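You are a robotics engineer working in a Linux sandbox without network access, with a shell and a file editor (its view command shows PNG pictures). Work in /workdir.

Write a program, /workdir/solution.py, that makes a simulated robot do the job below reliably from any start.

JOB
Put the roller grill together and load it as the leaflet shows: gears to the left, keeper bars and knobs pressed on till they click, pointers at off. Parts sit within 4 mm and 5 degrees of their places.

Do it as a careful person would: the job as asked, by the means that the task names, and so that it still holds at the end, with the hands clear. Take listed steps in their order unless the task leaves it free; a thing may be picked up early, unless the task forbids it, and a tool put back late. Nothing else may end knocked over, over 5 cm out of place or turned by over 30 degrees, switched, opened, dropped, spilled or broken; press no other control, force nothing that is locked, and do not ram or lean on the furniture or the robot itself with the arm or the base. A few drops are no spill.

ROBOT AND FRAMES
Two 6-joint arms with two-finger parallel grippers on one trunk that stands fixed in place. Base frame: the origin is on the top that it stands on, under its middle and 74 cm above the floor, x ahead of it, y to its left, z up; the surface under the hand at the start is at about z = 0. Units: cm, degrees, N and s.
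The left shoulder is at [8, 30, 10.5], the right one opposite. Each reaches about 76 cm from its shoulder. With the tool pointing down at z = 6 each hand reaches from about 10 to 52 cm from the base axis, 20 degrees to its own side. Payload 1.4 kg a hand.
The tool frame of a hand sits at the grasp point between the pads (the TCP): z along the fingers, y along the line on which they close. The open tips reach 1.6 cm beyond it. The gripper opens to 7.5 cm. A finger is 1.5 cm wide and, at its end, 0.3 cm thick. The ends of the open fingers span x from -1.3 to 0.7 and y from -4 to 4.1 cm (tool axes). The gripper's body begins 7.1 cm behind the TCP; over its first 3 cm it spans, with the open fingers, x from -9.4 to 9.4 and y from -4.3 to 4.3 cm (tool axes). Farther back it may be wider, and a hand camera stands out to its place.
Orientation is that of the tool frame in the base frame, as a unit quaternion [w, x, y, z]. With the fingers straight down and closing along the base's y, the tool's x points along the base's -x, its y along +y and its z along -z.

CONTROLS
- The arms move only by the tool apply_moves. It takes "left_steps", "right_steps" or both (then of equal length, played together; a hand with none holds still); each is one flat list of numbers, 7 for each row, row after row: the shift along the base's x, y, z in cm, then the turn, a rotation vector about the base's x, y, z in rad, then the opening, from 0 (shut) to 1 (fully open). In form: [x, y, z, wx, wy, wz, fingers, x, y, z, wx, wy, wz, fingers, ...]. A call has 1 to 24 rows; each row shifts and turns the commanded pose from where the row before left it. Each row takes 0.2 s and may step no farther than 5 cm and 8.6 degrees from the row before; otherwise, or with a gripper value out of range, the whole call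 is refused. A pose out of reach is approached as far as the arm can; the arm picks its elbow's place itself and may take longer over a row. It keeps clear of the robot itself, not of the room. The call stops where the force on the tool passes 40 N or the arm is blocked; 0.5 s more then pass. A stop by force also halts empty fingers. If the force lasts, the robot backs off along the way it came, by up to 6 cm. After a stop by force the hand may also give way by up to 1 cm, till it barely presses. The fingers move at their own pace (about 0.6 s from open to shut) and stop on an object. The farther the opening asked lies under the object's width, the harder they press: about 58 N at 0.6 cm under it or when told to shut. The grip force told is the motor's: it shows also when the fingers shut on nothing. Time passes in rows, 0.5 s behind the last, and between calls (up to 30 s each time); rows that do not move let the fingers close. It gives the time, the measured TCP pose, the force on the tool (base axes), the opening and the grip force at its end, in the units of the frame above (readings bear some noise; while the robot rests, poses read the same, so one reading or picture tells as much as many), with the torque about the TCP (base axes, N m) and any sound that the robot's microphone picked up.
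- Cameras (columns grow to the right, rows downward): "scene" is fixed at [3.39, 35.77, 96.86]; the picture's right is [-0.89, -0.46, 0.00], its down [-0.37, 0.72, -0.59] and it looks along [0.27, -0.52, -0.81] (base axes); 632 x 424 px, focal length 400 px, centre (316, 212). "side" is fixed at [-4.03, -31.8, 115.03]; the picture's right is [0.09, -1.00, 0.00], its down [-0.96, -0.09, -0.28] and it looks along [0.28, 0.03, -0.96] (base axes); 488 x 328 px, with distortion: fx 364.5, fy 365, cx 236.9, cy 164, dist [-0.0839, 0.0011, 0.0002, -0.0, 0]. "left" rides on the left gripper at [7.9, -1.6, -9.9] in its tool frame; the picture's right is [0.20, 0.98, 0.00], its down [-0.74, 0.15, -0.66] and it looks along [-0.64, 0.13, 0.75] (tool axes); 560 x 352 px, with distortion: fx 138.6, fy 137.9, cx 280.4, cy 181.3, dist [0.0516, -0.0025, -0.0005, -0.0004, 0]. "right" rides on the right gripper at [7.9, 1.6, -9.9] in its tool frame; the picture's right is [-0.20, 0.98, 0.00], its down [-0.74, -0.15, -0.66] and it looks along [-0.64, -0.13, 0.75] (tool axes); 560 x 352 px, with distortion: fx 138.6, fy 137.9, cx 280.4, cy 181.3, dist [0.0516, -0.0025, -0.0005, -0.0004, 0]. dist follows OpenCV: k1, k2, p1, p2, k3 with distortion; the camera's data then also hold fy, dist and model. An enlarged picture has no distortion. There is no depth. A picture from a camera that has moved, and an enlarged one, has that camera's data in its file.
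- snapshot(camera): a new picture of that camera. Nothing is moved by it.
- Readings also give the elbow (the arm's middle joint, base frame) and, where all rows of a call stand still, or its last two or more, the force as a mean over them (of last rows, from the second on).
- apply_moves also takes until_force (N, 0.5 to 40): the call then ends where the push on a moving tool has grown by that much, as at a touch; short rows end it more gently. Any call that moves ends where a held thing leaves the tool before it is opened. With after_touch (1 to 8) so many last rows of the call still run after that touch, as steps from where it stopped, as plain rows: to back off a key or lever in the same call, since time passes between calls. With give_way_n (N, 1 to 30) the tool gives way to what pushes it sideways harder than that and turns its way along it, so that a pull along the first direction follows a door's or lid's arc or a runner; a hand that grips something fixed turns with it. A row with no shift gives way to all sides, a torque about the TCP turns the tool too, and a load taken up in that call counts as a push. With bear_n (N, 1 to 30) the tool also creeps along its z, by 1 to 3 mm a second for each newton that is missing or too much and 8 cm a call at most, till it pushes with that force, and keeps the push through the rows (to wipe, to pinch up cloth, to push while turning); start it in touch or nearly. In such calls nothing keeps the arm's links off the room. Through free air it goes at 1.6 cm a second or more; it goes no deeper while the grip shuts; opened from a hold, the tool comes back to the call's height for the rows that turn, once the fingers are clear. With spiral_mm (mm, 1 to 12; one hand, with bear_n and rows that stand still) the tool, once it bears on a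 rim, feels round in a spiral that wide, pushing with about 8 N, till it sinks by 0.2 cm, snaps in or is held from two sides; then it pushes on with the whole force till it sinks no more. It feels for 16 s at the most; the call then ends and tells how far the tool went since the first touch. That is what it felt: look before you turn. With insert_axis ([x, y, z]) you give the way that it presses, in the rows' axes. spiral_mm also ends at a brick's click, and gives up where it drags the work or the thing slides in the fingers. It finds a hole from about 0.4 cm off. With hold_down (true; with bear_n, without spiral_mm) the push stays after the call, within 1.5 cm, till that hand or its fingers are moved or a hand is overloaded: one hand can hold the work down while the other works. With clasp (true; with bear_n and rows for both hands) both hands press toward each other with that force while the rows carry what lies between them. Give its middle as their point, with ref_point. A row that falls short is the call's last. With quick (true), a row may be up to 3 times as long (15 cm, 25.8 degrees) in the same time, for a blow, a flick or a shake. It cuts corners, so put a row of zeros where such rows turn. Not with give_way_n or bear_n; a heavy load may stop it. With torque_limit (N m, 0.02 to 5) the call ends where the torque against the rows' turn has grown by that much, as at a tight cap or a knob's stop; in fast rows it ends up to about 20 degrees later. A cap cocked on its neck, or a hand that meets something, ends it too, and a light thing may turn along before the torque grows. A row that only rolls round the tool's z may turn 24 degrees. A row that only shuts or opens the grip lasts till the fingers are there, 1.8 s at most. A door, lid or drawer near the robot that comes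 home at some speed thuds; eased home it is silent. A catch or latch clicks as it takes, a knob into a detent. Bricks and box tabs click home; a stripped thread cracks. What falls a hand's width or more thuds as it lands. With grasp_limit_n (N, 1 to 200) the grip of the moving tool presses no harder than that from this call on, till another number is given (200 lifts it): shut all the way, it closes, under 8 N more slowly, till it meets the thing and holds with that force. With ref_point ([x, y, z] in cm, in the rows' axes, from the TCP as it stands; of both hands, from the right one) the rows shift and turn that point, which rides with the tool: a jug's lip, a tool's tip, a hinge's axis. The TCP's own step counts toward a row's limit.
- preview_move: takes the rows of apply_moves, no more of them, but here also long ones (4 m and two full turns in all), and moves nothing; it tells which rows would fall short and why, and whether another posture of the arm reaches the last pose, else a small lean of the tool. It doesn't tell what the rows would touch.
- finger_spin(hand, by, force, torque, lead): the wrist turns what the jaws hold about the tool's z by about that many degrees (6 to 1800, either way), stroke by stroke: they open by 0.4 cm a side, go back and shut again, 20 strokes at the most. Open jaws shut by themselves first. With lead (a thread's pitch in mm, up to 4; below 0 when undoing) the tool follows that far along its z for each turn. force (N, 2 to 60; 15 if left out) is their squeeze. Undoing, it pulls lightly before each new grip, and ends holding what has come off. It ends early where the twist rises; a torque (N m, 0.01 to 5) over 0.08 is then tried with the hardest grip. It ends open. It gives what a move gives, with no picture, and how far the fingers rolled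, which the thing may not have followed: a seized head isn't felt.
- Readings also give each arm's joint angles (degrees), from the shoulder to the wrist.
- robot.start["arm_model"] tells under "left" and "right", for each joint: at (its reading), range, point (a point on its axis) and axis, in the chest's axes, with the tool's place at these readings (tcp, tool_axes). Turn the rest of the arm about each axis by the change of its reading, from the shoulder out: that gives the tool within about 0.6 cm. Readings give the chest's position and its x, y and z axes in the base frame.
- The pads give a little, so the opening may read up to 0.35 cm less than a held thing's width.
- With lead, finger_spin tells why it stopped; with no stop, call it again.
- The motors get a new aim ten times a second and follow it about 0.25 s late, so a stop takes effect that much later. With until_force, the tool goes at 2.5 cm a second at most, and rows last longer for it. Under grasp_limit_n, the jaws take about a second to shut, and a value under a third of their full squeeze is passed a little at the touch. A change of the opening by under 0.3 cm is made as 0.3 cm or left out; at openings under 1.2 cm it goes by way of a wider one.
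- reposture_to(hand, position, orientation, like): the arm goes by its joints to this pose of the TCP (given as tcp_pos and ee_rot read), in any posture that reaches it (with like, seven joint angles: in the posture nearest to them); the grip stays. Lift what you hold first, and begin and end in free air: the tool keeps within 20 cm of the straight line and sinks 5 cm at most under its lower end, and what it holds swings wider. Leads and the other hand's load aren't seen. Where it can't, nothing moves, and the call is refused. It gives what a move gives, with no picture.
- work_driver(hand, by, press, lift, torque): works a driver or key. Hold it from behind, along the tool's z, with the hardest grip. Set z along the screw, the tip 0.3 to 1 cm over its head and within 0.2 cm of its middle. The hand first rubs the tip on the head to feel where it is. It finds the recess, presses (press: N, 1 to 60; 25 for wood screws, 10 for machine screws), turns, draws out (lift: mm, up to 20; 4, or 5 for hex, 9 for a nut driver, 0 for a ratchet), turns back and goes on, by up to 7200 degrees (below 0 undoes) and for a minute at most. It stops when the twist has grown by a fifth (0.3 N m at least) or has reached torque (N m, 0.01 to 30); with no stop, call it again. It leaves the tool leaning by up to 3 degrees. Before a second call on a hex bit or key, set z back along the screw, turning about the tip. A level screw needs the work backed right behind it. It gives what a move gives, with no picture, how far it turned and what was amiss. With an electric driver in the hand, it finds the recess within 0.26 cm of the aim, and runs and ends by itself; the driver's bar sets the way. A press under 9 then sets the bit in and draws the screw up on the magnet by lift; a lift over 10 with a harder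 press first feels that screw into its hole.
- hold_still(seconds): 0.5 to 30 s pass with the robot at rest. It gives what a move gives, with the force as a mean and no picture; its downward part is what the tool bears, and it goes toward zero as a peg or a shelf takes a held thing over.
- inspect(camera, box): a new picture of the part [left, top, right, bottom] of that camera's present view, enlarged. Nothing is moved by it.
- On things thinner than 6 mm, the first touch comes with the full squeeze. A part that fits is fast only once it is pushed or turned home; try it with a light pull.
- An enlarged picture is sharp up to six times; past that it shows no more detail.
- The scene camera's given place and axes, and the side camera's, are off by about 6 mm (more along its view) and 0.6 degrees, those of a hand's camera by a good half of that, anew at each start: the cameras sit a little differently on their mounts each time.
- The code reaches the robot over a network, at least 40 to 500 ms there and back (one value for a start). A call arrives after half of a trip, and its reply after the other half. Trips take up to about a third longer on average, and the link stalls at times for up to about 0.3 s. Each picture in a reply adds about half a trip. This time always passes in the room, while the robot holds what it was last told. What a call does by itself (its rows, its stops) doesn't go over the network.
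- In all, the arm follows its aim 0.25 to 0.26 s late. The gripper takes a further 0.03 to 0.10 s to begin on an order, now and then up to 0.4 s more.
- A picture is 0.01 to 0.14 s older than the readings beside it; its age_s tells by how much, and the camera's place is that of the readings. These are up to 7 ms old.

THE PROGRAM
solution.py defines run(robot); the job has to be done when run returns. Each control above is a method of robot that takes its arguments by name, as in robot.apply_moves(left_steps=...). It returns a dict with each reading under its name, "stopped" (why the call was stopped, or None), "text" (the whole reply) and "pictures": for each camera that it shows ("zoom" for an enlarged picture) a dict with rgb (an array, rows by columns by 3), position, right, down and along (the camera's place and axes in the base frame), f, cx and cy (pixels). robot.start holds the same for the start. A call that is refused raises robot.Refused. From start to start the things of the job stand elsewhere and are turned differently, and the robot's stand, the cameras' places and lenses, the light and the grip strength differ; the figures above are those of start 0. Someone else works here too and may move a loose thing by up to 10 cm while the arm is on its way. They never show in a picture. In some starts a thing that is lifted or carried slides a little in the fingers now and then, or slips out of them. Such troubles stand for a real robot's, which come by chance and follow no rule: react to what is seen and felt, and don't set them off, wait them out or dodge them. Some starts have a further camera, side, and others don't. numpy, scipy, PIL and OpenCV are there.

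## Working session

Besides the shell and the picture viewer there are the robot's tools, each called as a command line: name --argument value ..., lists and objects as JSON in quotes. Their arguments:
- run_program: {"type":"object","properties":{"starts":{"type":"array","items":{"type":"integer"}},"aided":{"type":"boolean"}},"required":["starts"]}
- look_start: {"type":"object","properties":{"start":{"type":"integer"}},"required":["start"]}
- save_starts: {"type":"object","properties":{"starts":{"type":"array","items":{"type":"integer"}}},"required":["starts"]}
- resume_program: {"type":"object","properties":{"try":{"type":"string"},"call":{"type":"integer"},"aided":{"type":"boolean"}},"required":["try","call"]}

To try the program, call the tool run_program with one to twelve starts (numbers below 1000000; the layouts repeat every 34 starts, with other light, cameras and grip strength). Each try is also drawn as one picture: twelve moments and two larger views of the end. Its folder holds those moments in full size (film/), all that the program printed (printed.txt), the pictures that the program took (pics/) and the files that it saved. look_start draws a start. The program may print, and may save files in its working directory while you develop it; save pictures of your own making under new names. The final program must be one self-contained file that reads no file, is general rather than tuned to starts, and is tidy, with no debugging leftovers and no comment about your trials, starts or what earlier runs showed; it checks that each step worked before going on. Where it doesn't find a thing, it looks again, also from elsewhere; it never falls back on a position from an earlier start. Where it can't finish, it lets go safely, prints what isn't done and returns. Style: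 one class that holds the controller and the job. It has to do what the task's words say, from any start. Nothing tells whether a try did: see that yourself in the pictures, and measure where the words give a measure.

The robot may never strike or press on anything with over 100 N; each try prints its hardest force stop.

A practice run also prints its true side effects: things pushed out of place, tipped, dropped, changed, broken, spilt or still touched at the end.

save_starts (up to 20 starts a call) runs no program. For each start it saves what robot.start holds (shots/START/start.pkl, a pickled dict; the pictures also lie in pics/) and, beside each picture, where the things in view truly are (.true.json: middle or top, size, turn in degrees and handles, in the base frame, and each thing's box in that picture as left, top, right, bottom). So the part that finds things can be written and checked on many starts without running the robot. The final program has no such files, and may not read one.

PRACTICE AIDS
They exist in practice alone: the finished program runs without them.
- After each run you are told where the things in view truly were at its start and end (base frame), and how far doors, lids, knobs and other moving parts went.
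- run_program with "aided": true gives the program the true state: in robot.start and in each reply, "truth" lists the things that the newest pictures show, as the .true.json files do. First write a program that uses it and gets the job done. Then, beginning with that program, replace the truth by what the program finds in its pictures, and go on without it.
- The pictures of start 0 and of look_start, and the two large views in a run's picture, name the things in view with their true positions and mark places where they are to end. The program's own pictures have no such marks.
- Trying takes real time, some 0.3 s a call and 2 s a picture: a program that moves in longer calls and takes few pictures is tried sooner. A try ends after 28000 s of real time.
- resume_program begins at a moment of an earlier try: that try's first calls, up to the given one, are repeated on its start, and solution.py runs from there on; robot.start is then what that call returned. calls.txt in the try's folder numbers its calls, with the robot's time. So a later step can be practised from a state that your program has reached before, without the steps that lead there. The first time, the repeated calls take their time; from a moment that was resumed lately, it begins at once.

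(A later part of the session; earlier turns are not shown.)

```bash
cd /workdir && cat src/a_head.py src/b_shapes.py
```

```text
"""Puts the roller grill together and loads it: pan, rollers, keeper bars, knobs, bratwursts.

Lengths are in cm, angles in radians, and poses are 4 x 4 matrices (or stacks of them).
The grill's frame has x to its right, y to its back and z up, with the origin under its middle.
"""
import functools
import itertools
from types import SimpleNamespace as Record

import cv2
import numpy as np
from scipy import ndimage
from scipy.linalg import block_diag
from scipy.spatial import ConvexHull
from scipy.spatial.transform import Rotation

# ---------------------------------------------------------------- geometry

X, Y, Z = np.eye(3)
DEGREE = np.pi / 180


def length(vectors):
    return np.linalg.norm(vectors, axis=-1)


def unit(vectors):
    return vectors / np.maximum(length(vectors), 1e-9)[..., None]


def turn(vectors):
    """The rotation matrices of rotation vectors."""
    vectors = np.asarray(vectors, float)
    share = length(vectors)[..., None, None] / np.pi
    cross = vectors[..., [[0, 2, 1], [2, 0, 0], [1, 0, 0]]] * [[0, -1, 1], [1, 0, -1], [-1, 1, 0]]
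    return np.eye(3) + np.sinc(share) * cross + np.sinc(share / 2) ** 2 / 2 * (cross @ cross)


def frame(positions, matrices):
    result = np.zeros(np.broadcast_shapes(np.shape(positions)[:-1], np.shape(matrices)[:-2]) + (4, 4))
    result[..., :3, :3], result[..., :3, 3], result[..., 3, 3] = matrices, positions, 1
    return result


def pose(positions=(0, 0, 0), vectors=(0, 0, 0)):
    return frame(positions, turn(vectors))


def spins(axis, angles):
    return pose(vectors=np.multiply.outer(angles, axis))


def inverse(poses):
    return frame(-(poses[..., None, :3, 3] @ poses[..., :3, :3])[..., 0, :], np.swapaxes(poses[..., :3, :3], -1, -2))


def carry(poses, points):
    moved = np.atleast_2d(points) @ np.swapaxes(poses[..., :3, :3], -1, -2) + poses[..., None, :3, 3]
    return moved if np.ndim(points) > 1 else moved[..., 0, :]


def twist(poses):
    """Position and rotation vector of poses, as six numbers each."""
    return np.concatenate([poses[..., :3, 3], Rotation.from_matrix(poses[..., :3, :3]).as_rotvec()], axis=-1)


def untwist(numbers):
    return pose(numbers[..., :3], numbers[..., 3:])


def heading(poses):
    return np.arctan2(poses[..., 1, 0], poses[..., 0, 0])


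def box(xs, ys, zs):
    return np.array(list(itertools.product(xs, ys, zs)), float)


def lathe(profile, axis=2, at=(0, 0, 0), sides=24):
    """Points of a body of revolution; the profile lists (place along the axis, radius)."""
    angles = (np.arange(sides) + 0.5) * 2 * np.pi / sides
    points = [(radius * np.cos(a), radius * np.sin(a), along) for along, radius in profile for a in angles]
    return np.roll(points, axis + 1, axis=1) + at


def rounded(xs, ys, zs, radius):
    """Points of a box with rounded edges."""
    ball = unit(np.array([d for d in itertools.product((-1, -0.41, 0, 0.41, 1), repeat=3) if max(map(abs, d)) == 1]))
    corners = box(*[(low + radius, high - radius) for low, high in (xs, ys, zs)])
    return (corners[:, None] + radius * ball).reshape(-1, 3)


def make_shape(solids, spacing=0.3):
    """A union of convex solids, each given as (points, tone): its faces and samples along its edges.

    The tone says how the solid's colour differs from what lies around it.
    """
    planes, rows, balls = [], [], []
    for points, tone in solids:
        hull = ConvexHull(points)
        planes.append(np.unique(hull.equations.round(4), axis=0))
        middle = (points.min(0) + points.max(0)) / 2
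        balls.append(np.r_[middle, length(points - middle).max()])
        for face, corner in itertools.product(range(len(hull.simplices)), range(3)):
            other = hull.neighbors[face, corner]
            first, second = hull.equations[[face, other], :3]
            if other < face or first @ second > 0.9995:
                continue
            a, b = points[np.delete(hull.simplices[face], corner)]
            count = int(length(b - a) / spacing) + 1
            rows += [np.hstack([a + (b - a) * (k + 0.5) / count, (b - a) / count, first, second, tone]) for k in range(count)]
    points, steps, first, second, tones = np.split(np.array(rows), 5, axis=1)
    return Record(planes=planes, balls=np.array(balls), points=points, steps=steps, first=first, second=second, tones=tones,
                  corners=box(*zip(points.min(0), points.max(0))))


def hidden(shape, eye, points, grow=-0.03):
    """Which points the shape hides from the eye; all in the shape's frame."""
    rays = points - eye
    centres = shape.balls[:, :3] - eye
    along = np.clip(unit(rays) @ centres.T, 0, length(rays)[:, None])
    passes = length(centres) ** 2 - 2 * along * (unit(rays) @ centres.T) + along ** 2 < (shape.balls[:, 3] + max(grow, 0)) ** 2
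    result = np.zeros(len(points), bool)
    for index in np.flatnonzero(passes.any(0)):
        planes, near = shape.planes[index], np.flatnonzero(passes[:, index] & ~result)
        outside = planes[:, :3] @ eye + planes[:, 3] - grow
        slope = rays[near] @ planes[:, :3].T
        crossing = -outside / np.where(np.abs(slope) < 1e-9, 1e-9, slope)
        enters = np.where(slope <= -1e-9, crossing, 0).max(1, initial=0)
        leaves = np.where(slope > -1e-9, crossing, 1).min(1, initial=1)
        result[near] = enters < leaves
    return result


def covered(shape, riders):
    """A shape with other shapes on it, each as (shape, pose), that do nothing but hide its edges."""
    planes = [faces @ inverse(place) - (0, 0, 0, 0.2) for rider, place in riders for faces in rider.planes]
    balls = [np.c_[carry(place, rider.balls[:, :3]), rider.balls[:, 3] + 0.3] for rider, place in riders]
    return Record(**{**vars(shape), "planes": shape.planes + planes, "balls": np.vstack([shape.balls, *balls])})


def block(xs, ys, zs, radius=0.0):
    """A box with a rounded skin of this thickness, as an obstacle: its middle, half sizes and skin."""
    return np.r_[np.mean([xs, ys, zs], axis=1), np.ptp([xs, ys, zs], axis=1) / 2, radius]


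def around(blocks):
    """The smallest block that holds all of these."""
    middles, halves = np.array(blocks)[:, :3], np.array(blocks)[:, 3:6] + np.array(blocks)[:, 6:]
    return block(*zip((middles - halves).min(0), (middles + halves).max(0)))


def distance(points, blocks):
    """How far points lie outside the nearest of these blocks; negative inside."""
    result = np.inf
    for item in blocks:
        a, b, c = (np.abs(points[..., k] - item[k]) - item[3 + k] for k in range(3))
        outside = np.sqrt(np.maximum(a, 0) ** 2 + np.maximum(b, 0) ** 2 + np.maximum(c, 0) ** 2)
        result = np.minimum(result, outside + np.minimum(np.maximum(np.maximum(a, b), c), 0) - item[6])
    return result


def beads(points, radius=0.0):
    """Balls of one radius at these points, which stand for a moving body in clearance checks."""
    return np.c_[points, np.full(len(points), radius)]


# ---------------------------------------------------------------- the things of the job

BRIGHT, DARK, ANY = (0.58, 0.58, 0.58), (-0.58, -0.58, -0.58), (0, 0, 0)
REDDISH, WOODEN = (0.9, -0.45, -0.45), (0.8, 0.1, -0.9)
FLOOR, WALL_TOP, PANEL_TOP, SLOT_FLOOR, PITCH, BAY_MIDDLE = 1.2, 10.0, 10.05, 7.36, 3.6, 3.8
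WALLS = (-6.5, 14.1)
FULL_WIDTH = 7.5
SHAFTS = ((-11.0, 5.4), (-11.0, -4.2))


def grill_solids():
    solids = [(box((-14.8, 14.8), (-10.5, 10.5), (0.55, FLOOR)), ANY),
              (rounded((-14.8, -7.2), (-10.5, 10.5), (FLOOR, PANEL_TOP), 0.45), REDDISH),
              (box((-5.8, 13.4), (9.85, 10.5), (FLOOR, 4.95)), ANY)]
    for middle in WALLS:
        xs = (middle - 0.69, middle + 0.69)
        solids.append((box(xs, (-10.5, 10.5), (FLOOR, SLOT_FLOOR)), ANY))
        for k in range(-3, 3):
            foot = np.clip((k * PITCH + 0.45, (k + 1) * PITCH - 0.45), -10.3, 10.3)
            outer = np.abs(foot) > 10
            foot = np.where(outer, np.sign(foot) * 10.5, foot)
            top = np.where(outer, foot, foot + (0.28, -0.28))
            solids.append((np.vstack([box(xs, foot, (SLOT_FLOOR, WALL_TOP - 0.38)), box(xs, top, (WALL_TOP,))]), ANY))
        solids += [(lathe([(WALL_TOP, 0.3), (10.67, 0.3), (10.92, 0.18)], at=(middle, y, 0), sides=16), ANY) for y in (-9.3, 9.3)]
    for x, y in SHAFTS:
        solids.append((lathe([(PANEL_TOP, 0.28), (11.08, 0.28)], at=(x, y, 0), sides=16), np.negative(REDDISH)))
        tick = box((1.88, 2.37), (-0.06, 0.06), (-0.001, 0.001))
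        solids += [(carry(pose((x, y, PANEL_TOP), -Z * (k + 2) * np.pi / 4), tick), (0, 0.7, 0.7)) for k in range(7)]
    return solids


def pan_solids():
    corner = lathe([(-1.2, 0.5), (-1.08, 0.73), (-0.8, 0.9), (0.78, 0.9)])
    body = (box((-8.27, 8.27), (-7.7, 9.5), [0])[:, None] + corner).reshape(-1, 3)
    return [(body, ANY), (rounded((-2.2, 2.2), (-10.4, -8.6), (-1.15, 1.22), 0.3), DARK)]


def roller_solids():
    return [(lathe([(-8.6, 1.31), (9.15, 1.31), (9.3, 1.16)], 0), ANY), (lathe([(-9.3, 1.52), (-8.6, 1.52)], 0), DARK),
            (lathe([(-10.8, 0.34), (-9.3, 0.34)], 0, sides=16), ANY), (lathe([(9.3, 0.34), (10.8, 0.34)], 0, sides=16), ANY)]


def keeper_solids():
    holes = [lathe([(z - 0.001, 0.44), (z + 0.001, 0.44)], at=(0, y, 0), sides=16) for y in (-9.3, 9.3) for z in (-0.69, 0.69)]
    return [(points, DARK) for points in [box((-0.8, 0.8), (-10.5, 10.5), (-0.69, 0.69))] + holes]


def knob_solids():
    return [(lathe([(-1, 1.57), (0, 1.57), (0.78, 1.53), (0.92, 1.47), (0.98, 1.33)]), DARK),
            (box((-0.125, 0.125), (-1.36, -0.17), (0.98, 0.99)), BRIGHT),
            (box((-0.125, 0.125), (-1.62, -1.4), (-0.84, 0.76)), BRIGHT)]


def bratwurst_solids():
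    caps = [(end * (5.6 + 1.1 * np.sin(a)), 1.07 * np.cos(a)) for end in (-1, 1) for a in np.radians([0, 20, 40, 60, 80])]
    return [(lathe(caps, 0), REDDISH)]


def leaflet_solids():
    return [(carry(spins(X, -30 * DEGREE), box((-21.2, 21.2), (0, 0.1), (0, 30))), BRIGHT)]


def finger_solids(width):
    """The two blades of a gripper that is open by this width, in its tool frame."""
    tip = box((-0.8, 0.7), (0.03, 0.28), (1.45,))
    neck = box((-2.4, 0.7), (0.04, 0.54), (-0.6,))
    root = box((-6.5, 0.7), (0.36, 2.46), (-5.35,))
    return [((np.vstack(piece) + Y * width / 2) * (1, side, 1), DARK) for side in (-1, 1) for piece in ((tip, neck), (neck, root))]


def gripper_solids(width):
    body = [box((-9.4, 0.8), (-width / 2 - 2.7, width / 2 + 2.7), (-7.3, -5.35)), box((-9.4, 0.4), (-5.2, 5.2), (-10, -7.3)),
            lathe([(-22, 3), (-10, 3)], at=(-4.4, 0, 0), sides=8)]
    return finger_solids(width) + [(points, DARK) for points in body]


def along(axis, half, count):
    return np.linspace(-half, half, count)[:, None] * axis


def make_grasps(centre, yaws, pitches, offsets, sink):
    """Ways to hold a thing near a point, each as (tool pose in its frame, cost).

    The fingers close along y turned by a yaw and lean about that line by a pitch. Their tips reach sink below
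    the centre. The offsets, each with its cost, move the grasp towards the hand camera's side.
    """
    grasps = []
    for yaw, pitch, (offset, cost) in itertools.product(np.radians(yaws), np.radians(pitches), offsets):
        tips = carry(spins(Y, np.pi - pitch), [(-0.8, 0, 1.5), (0.7, 0, 1.5), (-0.05, 0, 1.5)])
        shift = (-offset - tips[2, 0] / 2, 0, -sink - tips[:, 2].min())
        grasps.append((pose(centre, yaw * Z) @ pose(shift, (np.pi - pitch) * Y), cost + (pitch / 0.7) ** 2))
    return grasps


def pan_grasps():
    """By the handle, or at a higher cost by a wall."""
    grasps = make_grasps((0, -9.43, 0), (0, 180), (-10, -5, 0, 5, 10, 20, 30, 40), [(0, 0), (1.2, 0.2), (-1.2, 0.2)], 0.6)
    for centre, yaw in (((-9.05, 0.9, 0), 90), ((9.05, 0.9, 0), 90), ((0, 10.3, 0), 0)):
        grasps += make_grasps(centre, (yaw, yaw + 180), (-15, 0, 15, 30), [(0, 2), (4, 3), (-4, 3)], 0.55)
    return grasps


def make_kind(name, solids, spacing, blocks, grasps=(), **more):
    """A kind of thing. Beside its shape, its grasps and the blocks that stand for it as an obstacle, it has:

    height, raised, lean: how high its middle lies over the table, how much higher on a stand, and how unevenly;
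    flips, round: the turns that leave it the same, and whether any turn about its x axis does;
    turns: the turns that are hard to tell apart from afar; sure: the score of a fit that shows it for sure;
    balls: what stands for it in a hand;
    width, gap, play: how wide it is between the fingers, and how much wider they open to take it and to let it go;
    seats, stops: its places in the grill, and the offsets from them at which it is lined up on the way in;
    drop: how far over its seat it is let go; clicks: whether it is pressed home; slack: how far off its seat it may end.
    """
    usual = dict(height=0.0, raised=0.0, lean=0.01, flips=spins(Z, [0]), turns=spins(Z, [0]), round=False, sure=0.73,
                 squeeze=200, gap=1.5, play=1.0, seats=[None], drop=0.0, clicks=False, slack=0.45)
    return Record(name=name, shape=make_shape(solids, spacing), blocks=blocks, grasps=np.array([tool for tool, _ in grasps]),
                  costs=np.array([cost for _, cost in grasps]), **{**usual, **more})


PITCHES = (-30, -20, -10, 0, 8, 16, 24, 32, 39, 45)
BOTH_WAYS = spins(Z, [0, np.pi])
GRILL = make_kind(
    "grill", grill_solids(), 0.4,
    [block((-14.8, 14.8), (-10.5, 10.5), (0, FLOOR)), block((-14.8, -5.8), (-10.5, 10.5), (0, WALL_TOP)),
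     block((13.4, 14.8), (-10.5, 10.5), (0, WALL_TOP)), block((-5.8, 13.4), (9.85, 10.5), (0, 5)),
     *[block((x, x), (y, y), (WALL_TOP, 10.8), 0.3) for x, y in (*SHAFTS, *itertools.product(WALLS, (-9.3, 9.3)))]])
LEAFLET = make_kind(
    "leaflet", leaflet_solids(), 1.0,
    [block((-21.2, 21.2), (y, 18), (0, (y + 1.5) * 1.73)) for y in np.arange(0, 15, 1.5)])
REST = make_kind(
    "roller rest", [(box((-7.5, 7.5), (-12, 12), (-0.35, 0.35)), WOODEN)], 0.4,
    [block((-7.5, 7.5), (-12, 12), (-0.35, 0.35)), *[block((x - 0.7, x + 0.7), (-11.8, 11.8), (0, 2.45)) for x in (-6, 6)]],
    height=0.35, flips=BOTH_WAYS)
BOARD = make_kind(
    "sausage board", [(box((-6, 6), (-9, 9), (-0.3, 0.3)), BRIGHT)], 0.4,
    [block((-6, 6), (-9, 9), (-0.3, 0.3)), *[block((x - 0.5, x + 0.5), (-9, 9), (0, 1.9)) for x in (-4, 4)]],
    height=0.3, flips=BOTH_WAYS)
PAN = make_kind(
    "drip pan", pan_solids(), 0.4, [block((-9.15, 9.15), (-8.6, 10.4), (-1.2, 0.8)), block((-2.2, 2.2), (-10.4, -8.6), (-1.2, 1.2))],
    pan_grasps(), height=1.2, width=2.0, play=1.6, slack=0.3,
    balls=beads(np.vstack([box(np.linspace(-8.2, 8.2, 5), np.linspace(-7.6, 9.4, 5), [-0.2]), [(0, -9.5, 0)]]), 0.95),
    seats=pose([(BAY_MIDDLE, -0.9, FLOOR + 1.2)]), stops=[(0, -1.2, 9.3), (0, -1.2, 4.8), (0, -1.2, 0.9), (0, 0, 0.5)])
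ROLLER = make_kind(
    "roller", roller_solids(), 0.3, [block((-8.2, 8.4), (0, 0), (0, 0), 1.31)],
    make_grasps((0, 0, 0), (0, 180), PITCHES, [(2, 0), (3.5, 0.6), (0, 1.5)], 0.85),
    height=1.4, raised=1.3, turns=BOTH_WAYS, round=True, sure=0.69, width=2.6, play=0.6,
    balls=np.vstack([beads(along(X, 7.9, 9), 1.31), beads(along(X, 10.5, 2), 0.35)]),
    seats=pose([(BAY_MIDDLE, k * PITCH, 7.7) for k in (2, 1, 0, -1, -2)]), stops=[(0, 0, 4.15)])
KEEPER = make_kind(
    "keeper bar", keeper_solids(), 0.3, [block((-0.8, 0.8), (-10.5, 10.5), (-0.7, 0.7))],
    make_grasps((0, 0, 0), (90, -90), PITCHES, [(2, 0), (4, 0.8), (0, 1.5)], 0.35), height=0.7, flips=BOTH_WAYS, width=1.6, clicks=True,
    balls=beads(along(Y, 9.9, 13), 0.7), seats=pose([(x, 0, WALL_TOP + 0.7) for x in WALLS]), stops=[(0, 0, 1.35)])
KNOB = make_kind(
    "knob", knob_solids(), 0.15, [block((0, 0), (0, 0), (-0.6, -0.4), 1.57)],
    make_grasps((0, 0, 0), range(0, 360, 15), PITCHES[2:], [(0, 0)], 0.5),
    height=1.0, turns=spins(Z, np.radians(range(0, 360, 20))), width=3.1, clicks=True,
    balls=beads(box((-0.4, 0.4), (-0.4, 0.4), [0]), 1.0), seats=pose([(x, y, PANEL_TOP + 1) for x, y in SHAFTS]), stops=[(0, 0, 1.5)])
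BRATWURST = make_kind(
    "bratwurst", bratwurst_solids(), 0.3, [block((-5.6, 5.6), (0, 0), (0, 0), 1.1)],
    make_grasps((0, 0, 0), (0, 180), PITCHES, [(0, 0), (1.5, 0.8), (-1.5, 1), (3, 4), (-3, 4)], 0.55),
    height=1.1, raised=1.0, lean=0.05, flips=BOTH_WAYS, round=True, squeeze=4, width=2.2, gap=0.9, play=0.8, drop=0.35, slack=0.3,
    balls=beads(along(X, 5.6, 7), 1.1), seats=pose([(BAY_MIDDLE, k * PITCH, 9.3) for k in (1.5, 0.5, -0.5, -1.5)]), stops=[(0, 0, 1)])
PARTS = [PAN, ROLLER, KEEPER, KNOB, BRATWURST]
STANDS = [REST, BOARD]
FINGERS = make_kind("fingers", finger_solids(FULL_WIDTH), 0.3, [])
FEET = [block((2, 10), (y - 10, y + 10), (0, 2)) for y in (-30, 30)]
ROOM = [block((75, 99), (-200, 200), (0, 200)), block((-3, -3), (0, 0), (0, 60), 6)]


def make_thing(kind, place, score=1.0):
    """A thing in the room, with the score of its latest sighting. Once it is in the grill, seat is its pose there."""
    return Record(kind=kind, pose=place, score=score, seat=None)


def overlap(first, second):
    """Whether two things would fill the same space."""
    if any(thing.kind.name in (REST.name, BOARD.name) for thing in (first, second)):
        return False
    return any(distance(carry(inverse(a.pose) @ b.pose, b.kind.balls[:, :3]), a.kind.blocks).min() < 0.6
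               for a, b in ((first, second), (second, first)))


def offset(kind, place, goal):
    """The shift and the turn by which a thing misses a goal, as far as they make a difference."""
    return min((twist(inverse(goal) @ place @ flip) * (1, 1, 1, not kind.round, 1, 1) for flip in kind.flips),
               key=lambda numbers: abs(numbers[5]))


def levelled(kind, place):
    """The pose without a round thing's idle turn about its own axis, or without a flat thing's slight, unreal tilt."""
    if kind.round:
        side = unit(np.cross(Z, place[:3, 0]))
        return frame(place[:3, 3], np.c_[place[:3, 0], side, np.cross(place[:3, 0], side)])
    return pose(place[:3, 3], heading(place) * Z) if place[2, 2] > np.cos(4 * DEGREE) else place


def alike(kind):
    """The turns that leave a thing looking the same."""
    return (kind.flips[:, None] @ spins(X, np.radians(range(-60, 61, 10) if kind.round else [0]))).reshape(-1, 4, 4)
```

```bash
cd /workdir && cat src/c_vision.py src/d_arm.py
```

```text
# ---------------------------------------------------------------- fitting shapes to pictures

SECTOR = 15 * DEGREE


def camera_pose(picture):
    axes = np.transpose([picture["right"], picture["down"], picture["along"]])
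    return frame(picture["position"], Rotation.from_matrix(axes).as_matrix())


def make_view(picture, eye):
    """An undistorted picture that was taken from the pose eye."""
    return Record(eye=eye, f=picture["f"], centre=np.array([picture["cx"], picture["cy"]]) - 0.5,
                  colours=picture["rgb"].astype(np.float32) + 25, screens=[])


def project(view, points):
    """The pixels of points in the camera's frame."""
    return view.centre + view.f * points[..., :2] / np.maximum(points[..., 2:], 1e-3)


def sample(image, pixels):
    pixels = pixels.astype(np.float32)
    return cv2.remap(image, pixels[..., 0], pixels[..., 1], cv2.INTER_LINEAR, borderMode=cv2.BORDER_REPLICATE)


def spread(shift, tilt, rise=None, swing=None):
    """The covariance of a pose with these standard deviations; along and about z they may differ."""
    return np.diag([shift, shift, shift if rise is None else rise, tilt, tilt, tilt if swing is None else swing]) ** 2


def spread_from(source, doubt):
    """The covariance that a doubt about the frame source amounts to in its parent frame."""
    lever = np.cross(np.eye(3), source[:3, 3]) @ source[:3, :3]
    passing = np.block([[source[:3, :3], lever], [np.zeros((3, 3)), source[:3, :3]]])
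    return passing @ doubt @ passing.T


def in_sight(view, points, screens):
    """Which of these points lie in the picture and behind none of the screens (shape, pose, growth)."""
    local = carry(inverse(view.eye), points)
    pixels = project(view, local)
    result = (local[:, 2] > 1.5) & (pixels > 3).all(1) & (pixels < np.subtract(view.colours.shape[1::-1], 4)).all(1)
    for shape, place, grow in screens:
        back = inverse(place)
        result[result] = ~hidden(shape, carry(back, view.eye[:3, 3]), carry(back, points[result]), grow)
    return result


def outline(shape, eye, most):
    """Up to so many of the shape's edge samples that show from an eye in its frame.

    Edges of a rare direction or tone tell the most, so they get more weight.
    """
    rays = eye - shape.points
    first, second = (rays * shape.first).sum(1) > 0, (rays * shape.second).sum(1) > 0
    rim = first != second
    chosen = np.flatnonzero(rim | (first & second & ((shape.first * shape.second).sum(1) < 0.75)))
    stride = int(len(chosen) / most) + 1
    chosen = chosen[::stride]
    chosen = chosen[~hidden(shape, eye, shape.points[chosen])]
    steps, tones = shape.steps[chosen] * stride, shape.tones[chosen] * rim[chosen, None]
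    groups = np.abs(steps).argmax(1) + 3 * tones.any(1)
    return Record(points=shape.points[chosen], steps=steps, tones=tones, outward=shape.first[chosen] + shape.second[chosen],
                  rarity=(np.bincount(groups, length(steps))[groups] + 2) ** -0.5)


def seen_outline(view, shape, place, screens, most):
    """The part of a shape's outline that the view shows, with its share of the whole."""
    line = outline(shape, carry(inverse(place), view.eye[:3, 3]), most)
    shown = in_sight(view, carry(place, line.points), [*view.screens, *screens])
    return Record(share=shown.sum() / max(len(shown), 1), **{name: values[shown] for name, values in vars(line).items()})


def find_edges(view, line, place, blur):
    """The picture's edges across each sample of an outline, and how a small move of the shape shifts the samples."""
    local = inverse(view.eye) @ place
    points = carry(local, line.points)
    pixels = project(view, points)
    along = 10 * (project(view, carry(local, line.points + line.steps / 10)) - pixels)
    across = unit(along) @ [[0, 1], [-1, 0]]
    across[((project(view, carry(local, line.points + line.outward / 50)) - pixels) * across).sum(1) < 0] *= -1
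    stride = max(1, blur / 3)
    offsets = stride * np.arange(-int(3 * blur / stride) - 3, int(3 * blur / stride) + 4)
    image = cv2.GaussianBlur(view.colours, (0, 0), 0.7 * stride)
    aside = unit(along) * np.clip(length(along) / 3, 0.5, 2.5)[:, None]
    profiles = sum(sample(image, (pixels + k * aside)[:, None] + across[:, None] * offsets[:, None]) for k in (-1, 0, 1))
    change = (profiles[:, :-2] - profiles[:, 2:]) / ndimage.uniform_filter1d(profiles.mean(2), 7, axis=1)[:, 1:-1, None]
    strength = np.where(line.tones.any(1)[:, None], np.maximum((change * line.tones[:, None]).sum(2), 0), length(change))
    before, here, after = strength[:, :-2], strength[:, 1:-1], strength[:, 2:]
    peaks = (here > before) & (here >= after)
    pull = (view.f / points[:, 2:] * np.c_[across, -(across * points[:, :2]).sum(1) / points[:, 2]]) @ local[:3, :3]
    return Record(offsets=offsets[2:-2] + peaks * stride / 2 * (before - after) / np.minimum(before - 2 * here + after, -1e-9),
                  weights=peaks * here ** 2 / (here ** 2 + 0.08 ** 2) * (0.3 + 0.7 * here / (here.max(1, keepdims=True) + 1e-9)),
                  sizes=np.minimum(length(along) / 4 / stride, 1), slopes=np.c_[pull, np.cross(line.points, pull)])


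def fit(view, shape, guess, doubt, screens=(), start=None):
    """Moves a shape from a guessed pose, which has this covariance, until its outline lies on the picture's edges.

    The score is the share of the visible outline that has found an edge.
    """
    place, prior = guess if start is None else start, np.linalg.inv(doubt)
    lever = length(shape.corners).max() / 2
    slack = np.sqrt(np.diag(doubt)[:3].max() + lever ** 2 * np.diag(doubt)[3:].max())
    blur = np.clip(view.f * slack / length(guess[:3, 3] - view.eye[:3, 3]), 2, 20)
    blurs = np.geomspace(blur, 1, int(2 * np.log(blur)) + 2)
    for count, blur in enumerate(blurs):
        if count == 0 or count == len(blurs) - 2:
            line = seen_outline(view, shape, place, screens, 400 if blur > 2 else 1500)
        if len(line.points) < 10:
            return Record(pose=guess, doubt=doubt, score=0.0, share=0.0)
        edges = find_edges(view, line, place, blur)
        strayed, step = twist(inverse(guess) @ place), np.zeros(6)
        for _ in range(6):
            near = edges.weights * np.exp(-0.5 * ((edges.offsets - (edges.slopes @ step)[:, None]) / blur) ** 2)
            found = near.sum(1) / (near.sum(1) + 0.15)
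            trusted = edges.slopes.T * found * edges.sizes / (2 * blur) ** 2
            knowledge = trusted @ edges.slopes + prior
            step = np.linalg.solve(knowledge, trusted @ ((near * edges.offsets).sum(1) / (near.sum(1) + 1e-9)) - prior @ strayed)
        place = place @ untwist(step)
    return Record(pose=place, doubt=np.linalg.inv(knowledge), score=np.average(found, weights=edges.sizes * line.rarity), share=line.share)


def edge_maps(view, middle, span, scale):
    """The view laid onto the level plane around a point, as a function that gives its edges of a tone and direction."""
    steps = (np.arange(int(span * scale) + 1) - span * scale / 2) / scale
    points = middle + np.dstack([*np.meshgrid(steps, steps), np.zeros((len(steps),) * 2)])
    pixels = project(view, carry(inverse(view.eye), points))
    blur = 0.5 * view.f / length(middle - view.eye[:3, 3]) / scale
    image = sample(cv2.GaussianBlur(view.colours, (0, 0), blur), pixels)
    shown = in_sight(view, points[::3, ::3].reshape(-1, 3), view.screens).reshape(points[::3, ::3].shape[:2])
    shown = cv2.resize(shown.astype(np.float32), image.shape[:2])
    slopes = [cv2.Sobel(image, -1, *order) / 4 / cv2.blur(image.mean(2), (5, 5))[..., None] for order in ((1, 0), (0, 1))]
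    total = length(slopes[0]) ** 2 + length(slopes[1]) ** 2 + 1e-9

    @functools.cache
    def edges(tone, direction):
        change = -np.cos(direction * SECTOR) * slopes[0] - np.sin(direction * SECTOR) * slopes[1]
        strength = np.maximum(change @ tone, 0) if any(tone) else length(change)
        result = shown * strength ** 2 / (strength ** 2 + 0.12 ** 2) * (length(change) ** 2 / total) ** 4
        return cv2.GaussianBlur(cv2.dilate(result.astype(np.float32), np.ones((3, 3))), (0, 0), 0.8)

    return edges


def propose(view, kind, middle, reach):
    """Level poses at a point's height and near it, the likeliest first, at which the view has edges like a thing's outline."""
    size, top = length(kind.shape.corners[:, :2]).max(), kind.shape.corners[:, 2].max()
    scale, level, eye = min(4, 40 / size), middle + max(top - 1.5, 0) * Z, view.eye[:3, 3]
    border, side = int((size + 3) * scale), int(2 * reach * scale)
    edges = edge_maps(view, level, (side + 2 * border) / scale, scale)
    yaws = np.linspace(0, 2 * np.pi / len(kind.flips), int(10 * size / len(kind.flips)), endpoint=False)
    scores = np.zeros((len(yaws), side, side), np.float32)
    for score, place in zip(scores, pose(middle, yaws[:, None] * Z)):
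        line = outline(kind.shape, carry(inverse(place), eye), 70 * max(top, 2))
        rays = carry(place, np.array([line.points, line.points + line.steps, line.points + line.outward / 50])) - eye
        here, onward, outward = (eye + rays * (level[2] - eye[2]) / rays[..., 2:] - level) @ (1, 1j, 0)
        across = 1j * (onward - here) * np.sign(((outward - here) / (onward - here)).imag)
        weights = abs(across) * line.rarity * (line.points[:, 2] > top - 3.1) * (abs(here) * scale < border)
        for index in np.flatnonzero(weights):
            column, row = round(border + here[index].real * scale), round(border + here[index].imag * scale)
            direction = round(np.angle(across[index]) / SECTOR) % round(2 * np.pi / SECTOR)
            score += weights[index] / weights.sum() * edges(tuple(line.tones[index]), direction)[row:row + side, column:column + side]
    window = (len(yaws) // 3, int(3 * scale), int(3 * scale))
    peaks = np.argwhere((scores > 0.22) & (scores == ndimage.maximum_filter(scores, window, mode=("wrap", "nearest", "nearest"))))
    peaks = peaks[np.argsort(-scores[tuple(peaks.T)])]
    return pose(middle + (peaks[:, ::-1] - side / 2) * (1, 1, 0) / scale, yaws[peaks[:, :1]] * Z)


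def spot_grill(view):
    """The two rough poses of the grill that go with the biggest red patch over the table, its control box."""
    xs, ys = np.meshgrid(np.arange(8, 62, 0.5), np.arange(-50, 50, 0.5))
    points = np.dstack([xs, ys, np.full(xs.shape, 8.5)])
    colours = np.log(sample(view.colours, project(view, carry(inverse(view.eye), points))))
    shown = in_sight(view, points.reshape(-1, 3), []).reshape(xs.shape)
    red, green, blue = np.moveaxis(colours - np.median(colours[shown], axis=0), -1, 0)
    patches = ndimage.label(ndimage.binary_opening(shown & (red - green > 0.25) & (red - green > 2.5 * (green - blue)), iterations=2))[0]
    sizes = np.bincount(patches.ravel(), patches.ravel() > 0)
    if sizes.max() < 250:
        return []
    centre, sides, angle = cv2.minAreaRect(points[patches == sizes.argmax(), :2].astype(np.float32))
    return [pose((*centre, 0), np.radians(angle + 90 * (sides[0] > sides[1]) + flip) * Z) @ pose(11 * X) for flip in (0, 180)]


# ---------------------------------------------------------------- the arms

JOINTS = [0, 1, 3, 4, 5, 6]
STRAIGHT_AHEAD = np.array([0, 0, 90, 0, 90, 0]) * DEGREE
FRICTION = np.array([0.45, 1.3, 1.0, 1.2, 1.2, 0.9]) * DEGREE
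STIFFNESS = np.array([80, 80, 80, 10, 10, 10])
FINGER_BEADS = 48
ARM_DOUBT = spread(0.07, 0.003)
VIEW_DOUBT = spread(0.2, 0.006)
GRIP_DOUBT = np.diag([0.4, 0.12, 0.3, 0.015, 0.05, 0.02]) ** 2


def make_arm(start, name):
    """An arm's model, with its angles counted from the posture that holds the hand straight ahead."""
    model = start["arm_model"][name]
    chest = frame(start["chest position"], np.transpose(start["chest axes"]))
    tool = chest @ frame(model["tcp"], Rotation.from_matrix(np.transpose(model["tool_axes"])).as_matrix())
    arm = Record(name=name, points=carry(chest, model["point"])[JOINTS], offsets=np.zeros(6), shift=np.zeros(3),
                 axes=unit(np.array(model["axis"])[JOINTS] @ chest[:3, :3].T))
    moves = links(arm, STRAIGHT_AHEAD - np.radians(model["at"])[JOINTS])
    arm.points = np.array([carry(move, point) for move, point in zip(moves, arm.points)])
    arm.signs = np.sign([(move[:3, :3] @ axis).sum() for move, axis in zip(moves, arm.axes)])
    arm.axes = np.array([Z, Y, Y, Y, Z, X])
    arm.tool = moves[5] @ tool
    arm.wrist = np.r_[arm.points[4, :2], arm.points[5, 2]]
    arm.limits = np.sort((np.radians(model["range"])[JOINTS] - STRAIGHT_AHEAD[:, None]) * arm.signs[:, None]).T
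    arm.limits[0, 2] = -62 * DEGREE
    arm.mount = arm.given_mount = inverse(tool) @ camera_pose(start["pictures"][name])
    arm.lags = np.array([-FRICTION, FRICTION])
    arm.opening, arm.load, arm.views = FULL_WIDTH, None, []
    return arm


def links(arm, angles):
    """How each of the six links has moved at these joint angles."""
    turns = turn(angles[..., None] * arm.axes)
    hinges = frame(arm.points - (turns @ arm.points[..., None])[..., 0], turns)
    hinges[..., 0, :3, 3] += arm.shift
    return list(itertools.accumulate(np.moveaxis(hinges, -3, 0), np.matmul))


def tool_at(arm, angles):
    return links(arm, angles)[5] @ arm.tool


def angles_for(arm, tools):
    """The joint angles for tool poses, and how far they keep from the joints' ends (negative: out of reach)."""
    moves = tools @ inverse(arm.tool)
    wrist = carry(moves, arm.wrist) - arm.points[0] - arm.shift
    swing = np.arctan2(wrist[..., 1], wrist[..., 0])
    rest = turn(-swing[..., None] * Z) @ moves[..., :3, :3]
    pitch = np.arctan2(-rest[..., 2, 0], rest[..., 0, 0])
    shoulder, upper, fore, hand = np.diff(np.vstack([arm.points[:4], arm.wrist]), axis=0) @ (1, 0, -1j)
    span = length(wrist[..., :2]) - 1j * wrist[..., 2] - shoulder - hand * np.exp(1j * pitch)
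    cosine = (abs(span) ** 2 - abs(upper) ** 2 - abs(fore) ** 2) / (2 * abs(upper * fore))
    elbow = np.arccos(np.clip(cosine, -1, 1)) - np.angle(fore / upper)
    lean = np.angle(span / (upper + fore * np.exp(1j * elbow)))
    angles = np.stack([swing, lean, elbow, pitch - lean - elbow, np.arcsin(np.clip(rest[..., 1, 0], -1, 1)),
                       np.arctan2(-rest[..., 1, 2], rest[..., 1, 1])], axis=-1)
    return angles, room(arm, angles)


def room(arm, angles):
    readings = angles - arm.offsets
    return np.minimum(readings - arm.limits[0], arm.limits[1] - readings).min(-1)


def hand_beads(arm, width):
    """The fingers, the gripper's body and its camera as balls in the tool frame."""
    levels = [(1.45, -0.8, 0.28, 3), (0.8, -1.3, 0.36, 3), (0.1, -1.85, 0.45, 3), (-0.6, -2.4, 0.54, 3),
              (-1.7, -3.35, 1.0, 4), (-2.9, -4.4, 1.47, 4), (-4.1, -5.4, 1.95, 4)]
    blade = np.vstack([box(np.linspace(back, 0.7, count), [width / 2 + thick], [z]) for z, back, thick, count in levels])
    body = [box(np.linspace(-8.2, -0.4, 4), np.linspace(-half, half, 4), [z]) for half, z in ((width / 2 + 1.5, -6.5), (4, -8.6))]
    camera = carry(arm.mount, -1.8 * Z)
    return np.vstack([beads(blade), beads(blade * (1, -1, 1)), beads(np.vstack(body), 1.3), beads([camera], 2.6),
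                      beads(np.linspace(camera, (-4.4, 0, -13), 5)[1:-1], 1.2), beads([(-4.4, 0, -13)], 3.6)])


def link_beads(arm, moves):
    """Upper arm, forearm and wrist as balls, for links that have moved like this."""
    upper, fore = np.linspace(*arm.points[1:3], 6)[1:], np.linspace(*arm.points[2:4], 6)[1:]
    return np.concatenate([carry(moves[1], upper), carry(moves[2], fore), carry(moves[3], [arm.wrist, arm.wrist + 6.5 * Z])], axis=-2), 4.5


def arm_blocks(arm):
    """An arm as an obstacle: its foot, its upper arm and the rest, each as (link, blocks)."""
    foot, shoulder, elbow, wrist = arm.points[:4]
    return [(0, [block(*np.transpose([foot - 6 * Z, foot + 4 * Z]), 5.9)]), (1, [block(*np.transpose([shoulder, elbow]), 5.3)]),
            (2, [block(*np.transpose([elbow, wrist]), 4.5)]),
            (5, [block(*np.transpose([arm.wrist + (0, -5, -12), arm.wrist + (17, 5, 4)]), 2)])]


def backed_off(tools, rise):
    """Tool poses that are drawn back by so much, along the steepest way up that lies in the plane of the fingers."""
    return pose(rise * unit(Z - tools[..., 2:3, 1] * tools[..., :3, 1])) @ tools


def leaned_back(arm, angles, rise):
    """The joint angles after the shoulder alone has raised the hand by so much."""
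    return angles - np.eye(6)[1] * rise / max(length(tool_at(arm, angles)[:2, 3] - arm.points[0, :2]), 20)


def eased(rows):
    """Shares of a way that begin and end gently, where the longest step is about 1 / rows of it."""
    count = int(1.5 * rows) + 2
    return (1 - np.cos(np.arange(1, count + 1) * np.pi / count)) / 2
```

```bash
cd /workdir && cat src/e_move.py src/g_plan.py
```

```text
# ---------------------------------------------------------------- the controller and the job

LIFT = 3.5
RELAY_COST = 5
HOPELESS = 60
Setback = RuntimeError


def require(condition, trouble):
    if not condition:
        raise Setback(trouble)


class GrillBuilder:
    """Moves the arms, keeps track of what the hand cameras have seen, and does the job."""

    def __init__(self, robot):
        self.robot = robot
        self.random = np.random.default_rng(0)
        self.arms = [make_arm(robot.start, name) for name in ("left", "right")]
        self.grill = make_thing(GRILL, pose(35 * X))
        self.things, self.tried, self.clicked, self.trouble = [], [], False, None
        self.unseen = [block((17, 75), (-200, 200), (0, 11.5)), block((47, 75), (-200, 200), (0, 18)), block((55, 75), (-200, 200), (0, 28))]
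        self.note(robot.start)
        for arm in self.arms:
            arm.aim = arm.angles.copy()

    def attempt(self, step, *arguments):
        """Runs a step and tells whether it worked."""
        try:
            step(*arguments)
        except Setback as trouble:
            self.trouble = trouble
            return False
        return True

    def other(self, arm):
        return self.arms[arm is self.arms[0]]

    def forget(self, thing):
        self.things = [other for other in self.things if other is not thing]

    def loose(self, *kinds):
        return [thing for thing in self.things if thing.seat is None and any(thing.kind is kind for kind in kinds)]

    def seated(self, *kinds):
        return [thing for thing in self.things if thing.seat is not None and any(thing.kind is kind for kind in kinds)]

    # ------------------------------------------------------------ moving

    def note(self, reply):
        self.reply = reply
        self.clicked |= any(line.startswith("heard") and ("snap" in line or "click" in line) for line in reply["text"].split("\n"))
        for arm in self.arms:
            arm.readings = arm.signs * (np.radians(reply[f"{arm.name}_joint angles"])[JOINTS] - STRAIGHT_AHEAD)
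            arm.angles = arm.readings + arm.offsets
            arm.hand = tool_at(arm, arm.angles)
            arm.width = reply[f"{arm.name}_width"]
            if arm.load:
                arm.load.pose = arm.hand @ arm.load.grip

    def send(self, arm, aims, **options):
        """Commands these joint readings one after the other; false if the robot stopped on the way."""
        rows = []
        for aim in aims:
            first, last = tool_at(arm, np.array([arm.aim, aim]))
            count = int(max(length(last[:3, 3] - first[:3, 3]) / 4.5, length(twist(inverse(first) @ last)[3:]) / 0.14)) + 1
            tools = tool_at(arm, np.linspace(arm.aim, aim, count + 1))
            rows += list(np.c_[np.diff(tools[:, :3, 3], axis=0), twist(tools[1:] @ inverse(tools[:-1]))[:, 3:]])
            arm.aim = aim
        steps = np.c_[rows, np.full(len(rows), arm.opening / FULL_WIDTH)]
        for part in np.array_split(steps, (len(steps) + 23) // 24):
            self.note(self.robot.apply_moves(**{f"{arm.name}_steps": part.ravel().tolist()}, **options))
            if self.reply["stopped"]:
                arm.aim = arm.readings
                break
        if arm.load and ("left the tool" in str(self.reply["stopped"]) or arm.width < arm.load.width - 0.7):
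            thing, arm.load = arm.load, None
            self.forget(thing)
            raise Setback(f"the {thing.kind.name} slipped out of the fingers")
        return not self.reply["stopped"]

    def drive(self, arm, path):
        """Leads the joints through these angles, aiming past each by the lag that its friction causes."""
        aims, reached, ways = [arm.aim], arm.angles, np.zeros(6)
        for angles in path:
            moving = np.abs(angles - reached) > 0.07 * DEGREE
            ways = np.where(moving, np.sign(angles - reached), ways)
            reached = np.where(moving, angles, reached)
            aim = np.clip(angles - arm.offsets + np.where(ways > 0, arm.lags[1], arm.lags[0]), *arm.limits)
            aims.append(np.where(moving, aim, aims[-1]))
        require(self.send(arm, aims[1:]), f"the {arm.name} arm met something")
        for lags, way in zip(arm.lags, (-1, 1)):
            seen = way * np.clip(way * (arm.aim - arm.readings), -0.5 * FRICTION, 3 * FRICTION)
            lags += 0.8 * (ways == way) * (seen - lags)

    def miss(self, arm, angles):
        """How far the hand is from where these angles would put it."""
        return length(twist(inverse(arm.hand) @ tool_at(arm, angles)) * (1, 1, 1, 8, 8, 8))

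    def slide(self, arm, tool, pace):
        """Moves the hand straight to a pose, by at most pace cm in a row."""
        way = twist(inverse(arm.hand) @ tool)
        path, spare = angles_for(arm, arm.hand @ untwist(eased(length(way * (1, 1, 1, 15, 15, 15)) / pace)[:, None] * way))
        require(spare.min() > -3 * DEGREE, f"the {arm.name} arm is at the end of its reach")
        self.drive(arm, path)

    def lift(self, arm, rise):
        """Raises the hand in a straight line as far as it reaches, and for the rest by the shoulder alone."""
        rises = rise * eased(rise / 0.9)
        path, spare = angles_for(arm, pose(rises[:, None] * Z) @ arm.hand if arm.load else backed_off(arm.hand, rises[:, None]))
        count = np.cumprod(spare > 0).sum()
        start, risen = (path[count - 1], rises[count - 1]) if count else (arm.angles, 0)
        self.drive(arm, [*path[:count], *(leaned_back(arm, start, height - risen) for height in rises[count:])])

    def steer(self, arm, grip, goal, tolerance, tries):
        """Brings a frame that rides with the hand to a pose whose z is the way in.

        Small misses are made up by shoulder and wrist alone, which place the hand more finely than the other joints.
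        """
        def misses(angles):
            return twist(inverse(goal) @ tool_at(arm, angles) @ grip) * (1, 1, 0.6, 3, 3, 10)

        fine = np.eye(6)[[1, 3, 4, 5]]
        for _ in range(tries):
            miss = misses(arm.angles)
            if length(miss) < tolerance:
                break
            slopes = (misses(arm.angles + 1e-4 * fine) - miss) / 1e-4
            angles = arm.angles - np.linalg.lstsq(slopes.T, miss, rcond=None)[0] @ fine
            if length(misses(angles)) < 0.7 * tolerance and np.abs(angles - arm.angles).max() < 3 * DEGREE and room(arm, angles) > 0:
                self.drive(arm, np.linspace(arm.angles, angles, 3)[1:])
            else:
                self.slide(arm, goal @ inverse(grip), 0.7)

    def bear(self, arm, point, force):
        """Pushes straight down through a point with about this force, by the give of the joints; false if it is stopped."""
        rise = carry(tool_at(arm, arm.angles + 1e-4 * np.eye(6)) @ inverse(arm.hand), point)[:, 2] - point[2]
        gives = -force * rise / 1e-4 / 100 / STIFFNESS
        return self.send(arm, np.linspace(arm.aim, arm.readings + gives + FRICTION * np.tanh(gives / FRICTION), 6)[1:])

    def set_fingers(self, arm, opening, force=200):
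        arm.opening = min(opening, FULL_WIDTH)
        self.send(arm, [arm.aim], grasp_limit_n=force)

    def clearance(self, arm, angles, opening, load=None, ignored=None):
        """For stacked joint angles: where the beads of hand, load and arm are, and how far from any obstacle."""
        balls = hand_beads(arm, opening)
        if load:
            balls = np.vstack([balls, np.c_[carry(load.grip, load.kind.balls[:, :3]), load.kind.balls[:, 3]]])
        moves, as_read = links(arm, angles), links(arm, angles - arm.offsets)
        points, radii = carry(moves[5] @ arm.tool, balls[:, :3]), balls[:, 3]
        own = np.min([distance(carry(inverse(as_read[link]) @ as_read[5] @ arm.tool, balls[:, :3]), blocks)
                      for link, blocks in arm_blocks(arm)[:2]], axis=0)
        limbs, radius = link_beads(arm, moves)
        points = np.concatenate([points, limbs], axis=-2)
        gaps = points[..., 2].copy()
        gaps[..., :len(radii)] = np.minimum(gaps[..., :len(radii)], own)
        other = self.other(arm)
        obstacles = [(np.eye(4), ROOM + self.unseen)]
        obstacles += [(links(other, other.angles)[link], blocks) for link, blocks in arm_blocks(other)]
        obstacles += [(thing.pose, thing.kind.blocks) for thing in self.things if thing is not load and thing is not ignored]
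        for place, blocks in obstacles:
            local = carry(inverse(place), points.reshape(-1, 3)).reshape(points.shape)
            near = distance(local, [around(blocks)]) < 8
            gaps[near] = np.minimum(gaps[near], distance(local[near], blocks))
        return points, gaps - np.r_[radii, np.full(limbs.shape[-2], radius)]

    def route(self, arm, goal, margin):
        """A curve of joint angles to the goal that keeps off all obstacles, or None."""
        shares = np.r_[0, eased(22)]
        weights = np.c_[(1 - shares) ** 3, 3 * shares * (1 - shares) ** 2, 3 * shares ** 2 * (1 - shares), shares ** 3]
        for scatter in (0, 0.1, 0.2, 0.3, 0.3, 0.45, 0.45, 0.6, 0.6, 0.9, 0.9, 1.2, 1.2):
            knots = np.tile(np.linspace(arm.angles, goal, 4), (20 if scatter else 1, 1, 1))
            knots[:, 1:3] += scatter * self.random.normal((0, -0.7, -0.2, 0.3, 0, 0), (0.4, 0.6, 0.6, 0.7, 0.4, 0.6), (len(knots), 2, 6))
            knots[:, 1:3] = np.clip(knots[:, 1:3], *(arm.limits + arm.offsets))
            curves = weights @ knots
            points, gaps = self.clearance(arm, curves, arm.opening, arm.load)
            leaving, nearing = (gaps[:, [end]] - 0.3 + 0.25 * length(points - points[:, [end]]) for end in (0, -1))
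            clear = (gaps > np.minimum(margin, np.minimum(leaving, nearing))).all((1, 2))
            if clear.any():
                return curves[np.where(clear, length(np.diff(points, axis=1)).sum((1, 2)), np.inf).argmin()]
        return None

    def travel(self, arm, goals):
        """Takes the arm to the first of these postures to which there is a free way."""
        curves = (self.route(arm, goal, margin) for margin in (3, 1.2) for goal in goals)
        curve = next((curve for curve in curves if curve is not None), None)
        require(curve is not None, f"there is no free way for the {arm.name} arm")
        tools = tool_at(arm, curve)
        steps = twist(inverse(tools[:-1]) @ tools[1:])
        rows = np.r_[0, np.cumsum(np.maximum(length(steps[:, :3]) / 4, length(steps[:, 3:]) / 0.125) + 1e-6)]
        legs = int(rows[-1] / 14) + 1
        for leg in range(legs):
            marks = (leg + eased(rows[-1] / legs)) * rows[-1] / legs
            self.drive(arm, np.transpose([np.interp(marks, rows, angles) for angles in curve.T]))
        for _ in range(2):
            if self.miss(arm, curve[-1]) > 0.8:
                self.drive(arm, curve[-1:])

    def park(self, arm):
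        """Folds an arm up, turned away from the other one."""
        angles = np.array([np.sign(arm.points[0, 1]) * 35, -15, 5, 65, 0, 0]) * DEGREE
        if self.miss(arm, angles) > 4:
            self.travel(arm, [angles])

    def hover(self, arm, tool):
        """Takes the hand to a pose a little above this one."""
        self.park(self.other(arm))
        angles, spare = angles_for(arm, pose(np.outer((4, 0, 1), Z)) @ tool)
        goals = np.array([angles[0], leaned_back(arm, angles[1], 4), angles[2]])[spare > 0]
        self.travel(arm, goals[self.clearance(arm, goals, arm.opening, arm.load)[1].min(1) > 0])

    # ------------------------------------------------------------ choosing arm and grasp

    def reach_costs(self, arm, tools, rise):
        """What it costs to bring the hand down to these poses from so high above, and the joint angles on the way."""
        angles, spare = angles_for(arm, np.stack([backed_off(tools, share * rise) for share in (0, 0.5, 1)], axis=-3))
        spare = spare.min(-1) / DEGREE
        costs = 3 * np.exp(-np.maximum(spare, 0) / 5) + 10 * np.maximum(2 - spare, 0)
        costs += (np.arccos(np.clip(-tools[..., 2, 2], -1, 1)) / 0.8) ** 2 + (tools[..., 2, 1] / 0.35) ** 2
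        return np.where(spare > 0, costs, np.inf), angles

    def stations(self, arm, thing, place, grasps, rise, gap):
        """For each grasp, the cost and the tool pose of the best way to get at the thing in this place."""
        kind, floor = thing.kind, min(place[2, 3] - thing.kind.height, 0.65)
        tools = place @ alike(kind)[:, None] @ grasps
        tips = carry(tools, box((-0.8, 0.7), np.array([-0.5, 0.5]) * (kind.width + gap + 0.5), [1.45]))
        lack = np.clip(floor - tips[..., 2].min(-1), 0, 0.35)
        tools = backed_off(tools, lack[..., None])
        costs, angles = self.reach_costs(arm, tools, rise)
        costs += 6 * lack + sum(3 * np.exp(-length((tools - past)[..., :3, :] * (2, 2, 2, 0.25)).sum(-1) ** 2) for past in self.tried)
        possible = np.isfinite(costs)
        points, gaps = self.clearance(arm, angles[possible], kind.width + gap, ignored=thing)
        fingers = np.minimum(gaps, points[..., 2] - floor)[..., :FINGER_BEADS].min((1, 2))
        body = gaps[..., FINGER_BEADS:].min((1, 2))
        costs[possible] += 3 * np.maximum(1 - fingers / 0.35, 0) ** 2 + 120 * np.maximum(-0.08 - fingers, 0)
        costs[possible] += 4 * np.maximum(1 - body / 1.8, 0) ** 2 + 60 * np.maximum(-body, 0)
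        best = costs.argmin(0), np.arange(len(grasps))
        return costs[best], tools[best]

    def seat_stations(self, arm, thing, seat, grasps):
        kind = thing.kind
        return self.stations(arm, thing, self.grill.pose @ pose(kind.drop * Z) @ seat, grasps, kind.stops[0][2] + 0.7, kind.play)

    def in_grill(self, thing):
        return distance(carry(inverse(self.grill.pose), thing.pose[:3, 3]), [around(GRILL.blocks)]) < 1

    def plan(self, things, seat):
        """The cheapest way to get one of these things to the seat, if need be by laying it down on the way."""
        require(things, "it can't be found")
        kind, plans = things[0].kind, []
        ends = np.array([self.seat_stations(arm, things[0], seat, kind.grasps)[0] for arm in self.arms])
        for thing in things:
            rise = max(LIFT, self.in_grill(thing) * (WALL_TOP + 2 - thing.pose[2, 3]))
            starts, tools = map(np.array, zip(*[self.stations(arm, thing, thing.pose, kind.grasps, rise, kind.gap) for arm in self.arms]))
            plans.append(Record(thing=thing, rise=rise, starts=starts + kind.costs, tools=tools, totals=starts + kind.costs + ends, spot=None))
        best = min(plans, key=lambda plan: plan.totals.min())
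        easiest = min(plans, key=lambda plan: plan.starts.min())
        if best.totals.min() > min(easiest.starts.min() + (ends + kind.costs).min() + RELAY_COST, HOPELESS):
            best = min([best, *self.relays(easiest, ends + kind.costs)], key=lambda plan: plan.totals.min())
        require(best.totals.min() < HOPELESS, f"no hand can get the {kind.name} to its place")
        number, index = np.unravel_index(best.totals.argmin(), best.totals.shape)
        best.arm, best.grasp = self.arms[number], inverse(best.thing.pose) @ best.tools[number, index]
        return best

    def relays(self, plan, ends):
        """Plans that lay the thing on a free spot of the table, from where another grasp can take it on."""
        thing, kind = plan.thing, plan.thing.kind
        for spot, cost in self.free_spots(thing, [(plan.starts, kind.grasps), (ends, kind.grasps)]):
            there = np.array([self.stations(arm, thing, spot, kind.grasps, LIFT, kind.gap)[0] for arm in self.arms])
            totals = plan.starts + there + (there + ends).min() + cost + RELAY_COST - 2
            yield Record(**{**vars(plan), "totals": totals, "spot": spot})

    def free_spots(self, thing, needs):
        """Some free places for a thing on the table, each with a cost for its tightness.

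        They suit all the needs, each of which gives the costs of some grasps for both arms, and these grasps.
        """
        kind, shifts = thing.kind, range(-6, 7, 2)
        middles = np.vstack([box(range(8, 52, 3), range(-54, 55, 4), [0]) + self.table[1] * Y, box(shifts, shifts, [0]) + thing.pose[:3, 3] * (1, 1, 0)])
        spots = (pose(middles + kind.height * Z)[:, None] @ spins(Z, heading(thing.pose) + np.radians(range(0, 360, 20)))).reshape(-1, 4, 4)
        points = carry(spots, kind.balls[:, :3])
        gaps = np.minimum(distance(points, ROOM + FEET), -3 - distance(points, [self.table]))
        for other in self.things:
            if other is not thing:
                gaps = np.minimum(gaps, distance(carry(inverse(other.pose), points), [around(other.kind.blocks)]))
        gaps = (gaps - kind.balls[:, 3]).min(1)
        spots, tightness = spots[gaps > 1], 6 / gaps[gaps > 1]
        totals = tightness
        for costs, grasps in needs:
            options = [self.reach_costs(arm, spots @ grasps[index], LIFT)[0] + own[index]
                       for arm, own in zip(self.arms, costs) for index in np.argsort(own)[:16]]
            totals = totals + np.min(options, axis=0)
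        order = np.argsort(totals)[:np.sum(totals < HOPELESS)]
        chosen = order[[rank for rank in np.unique(np.geomspace(1, 600, 26).astype(int)) - 1 if rank < len(order)]]
        return list(zip(spots[chosen], tightness[chosen]))
```

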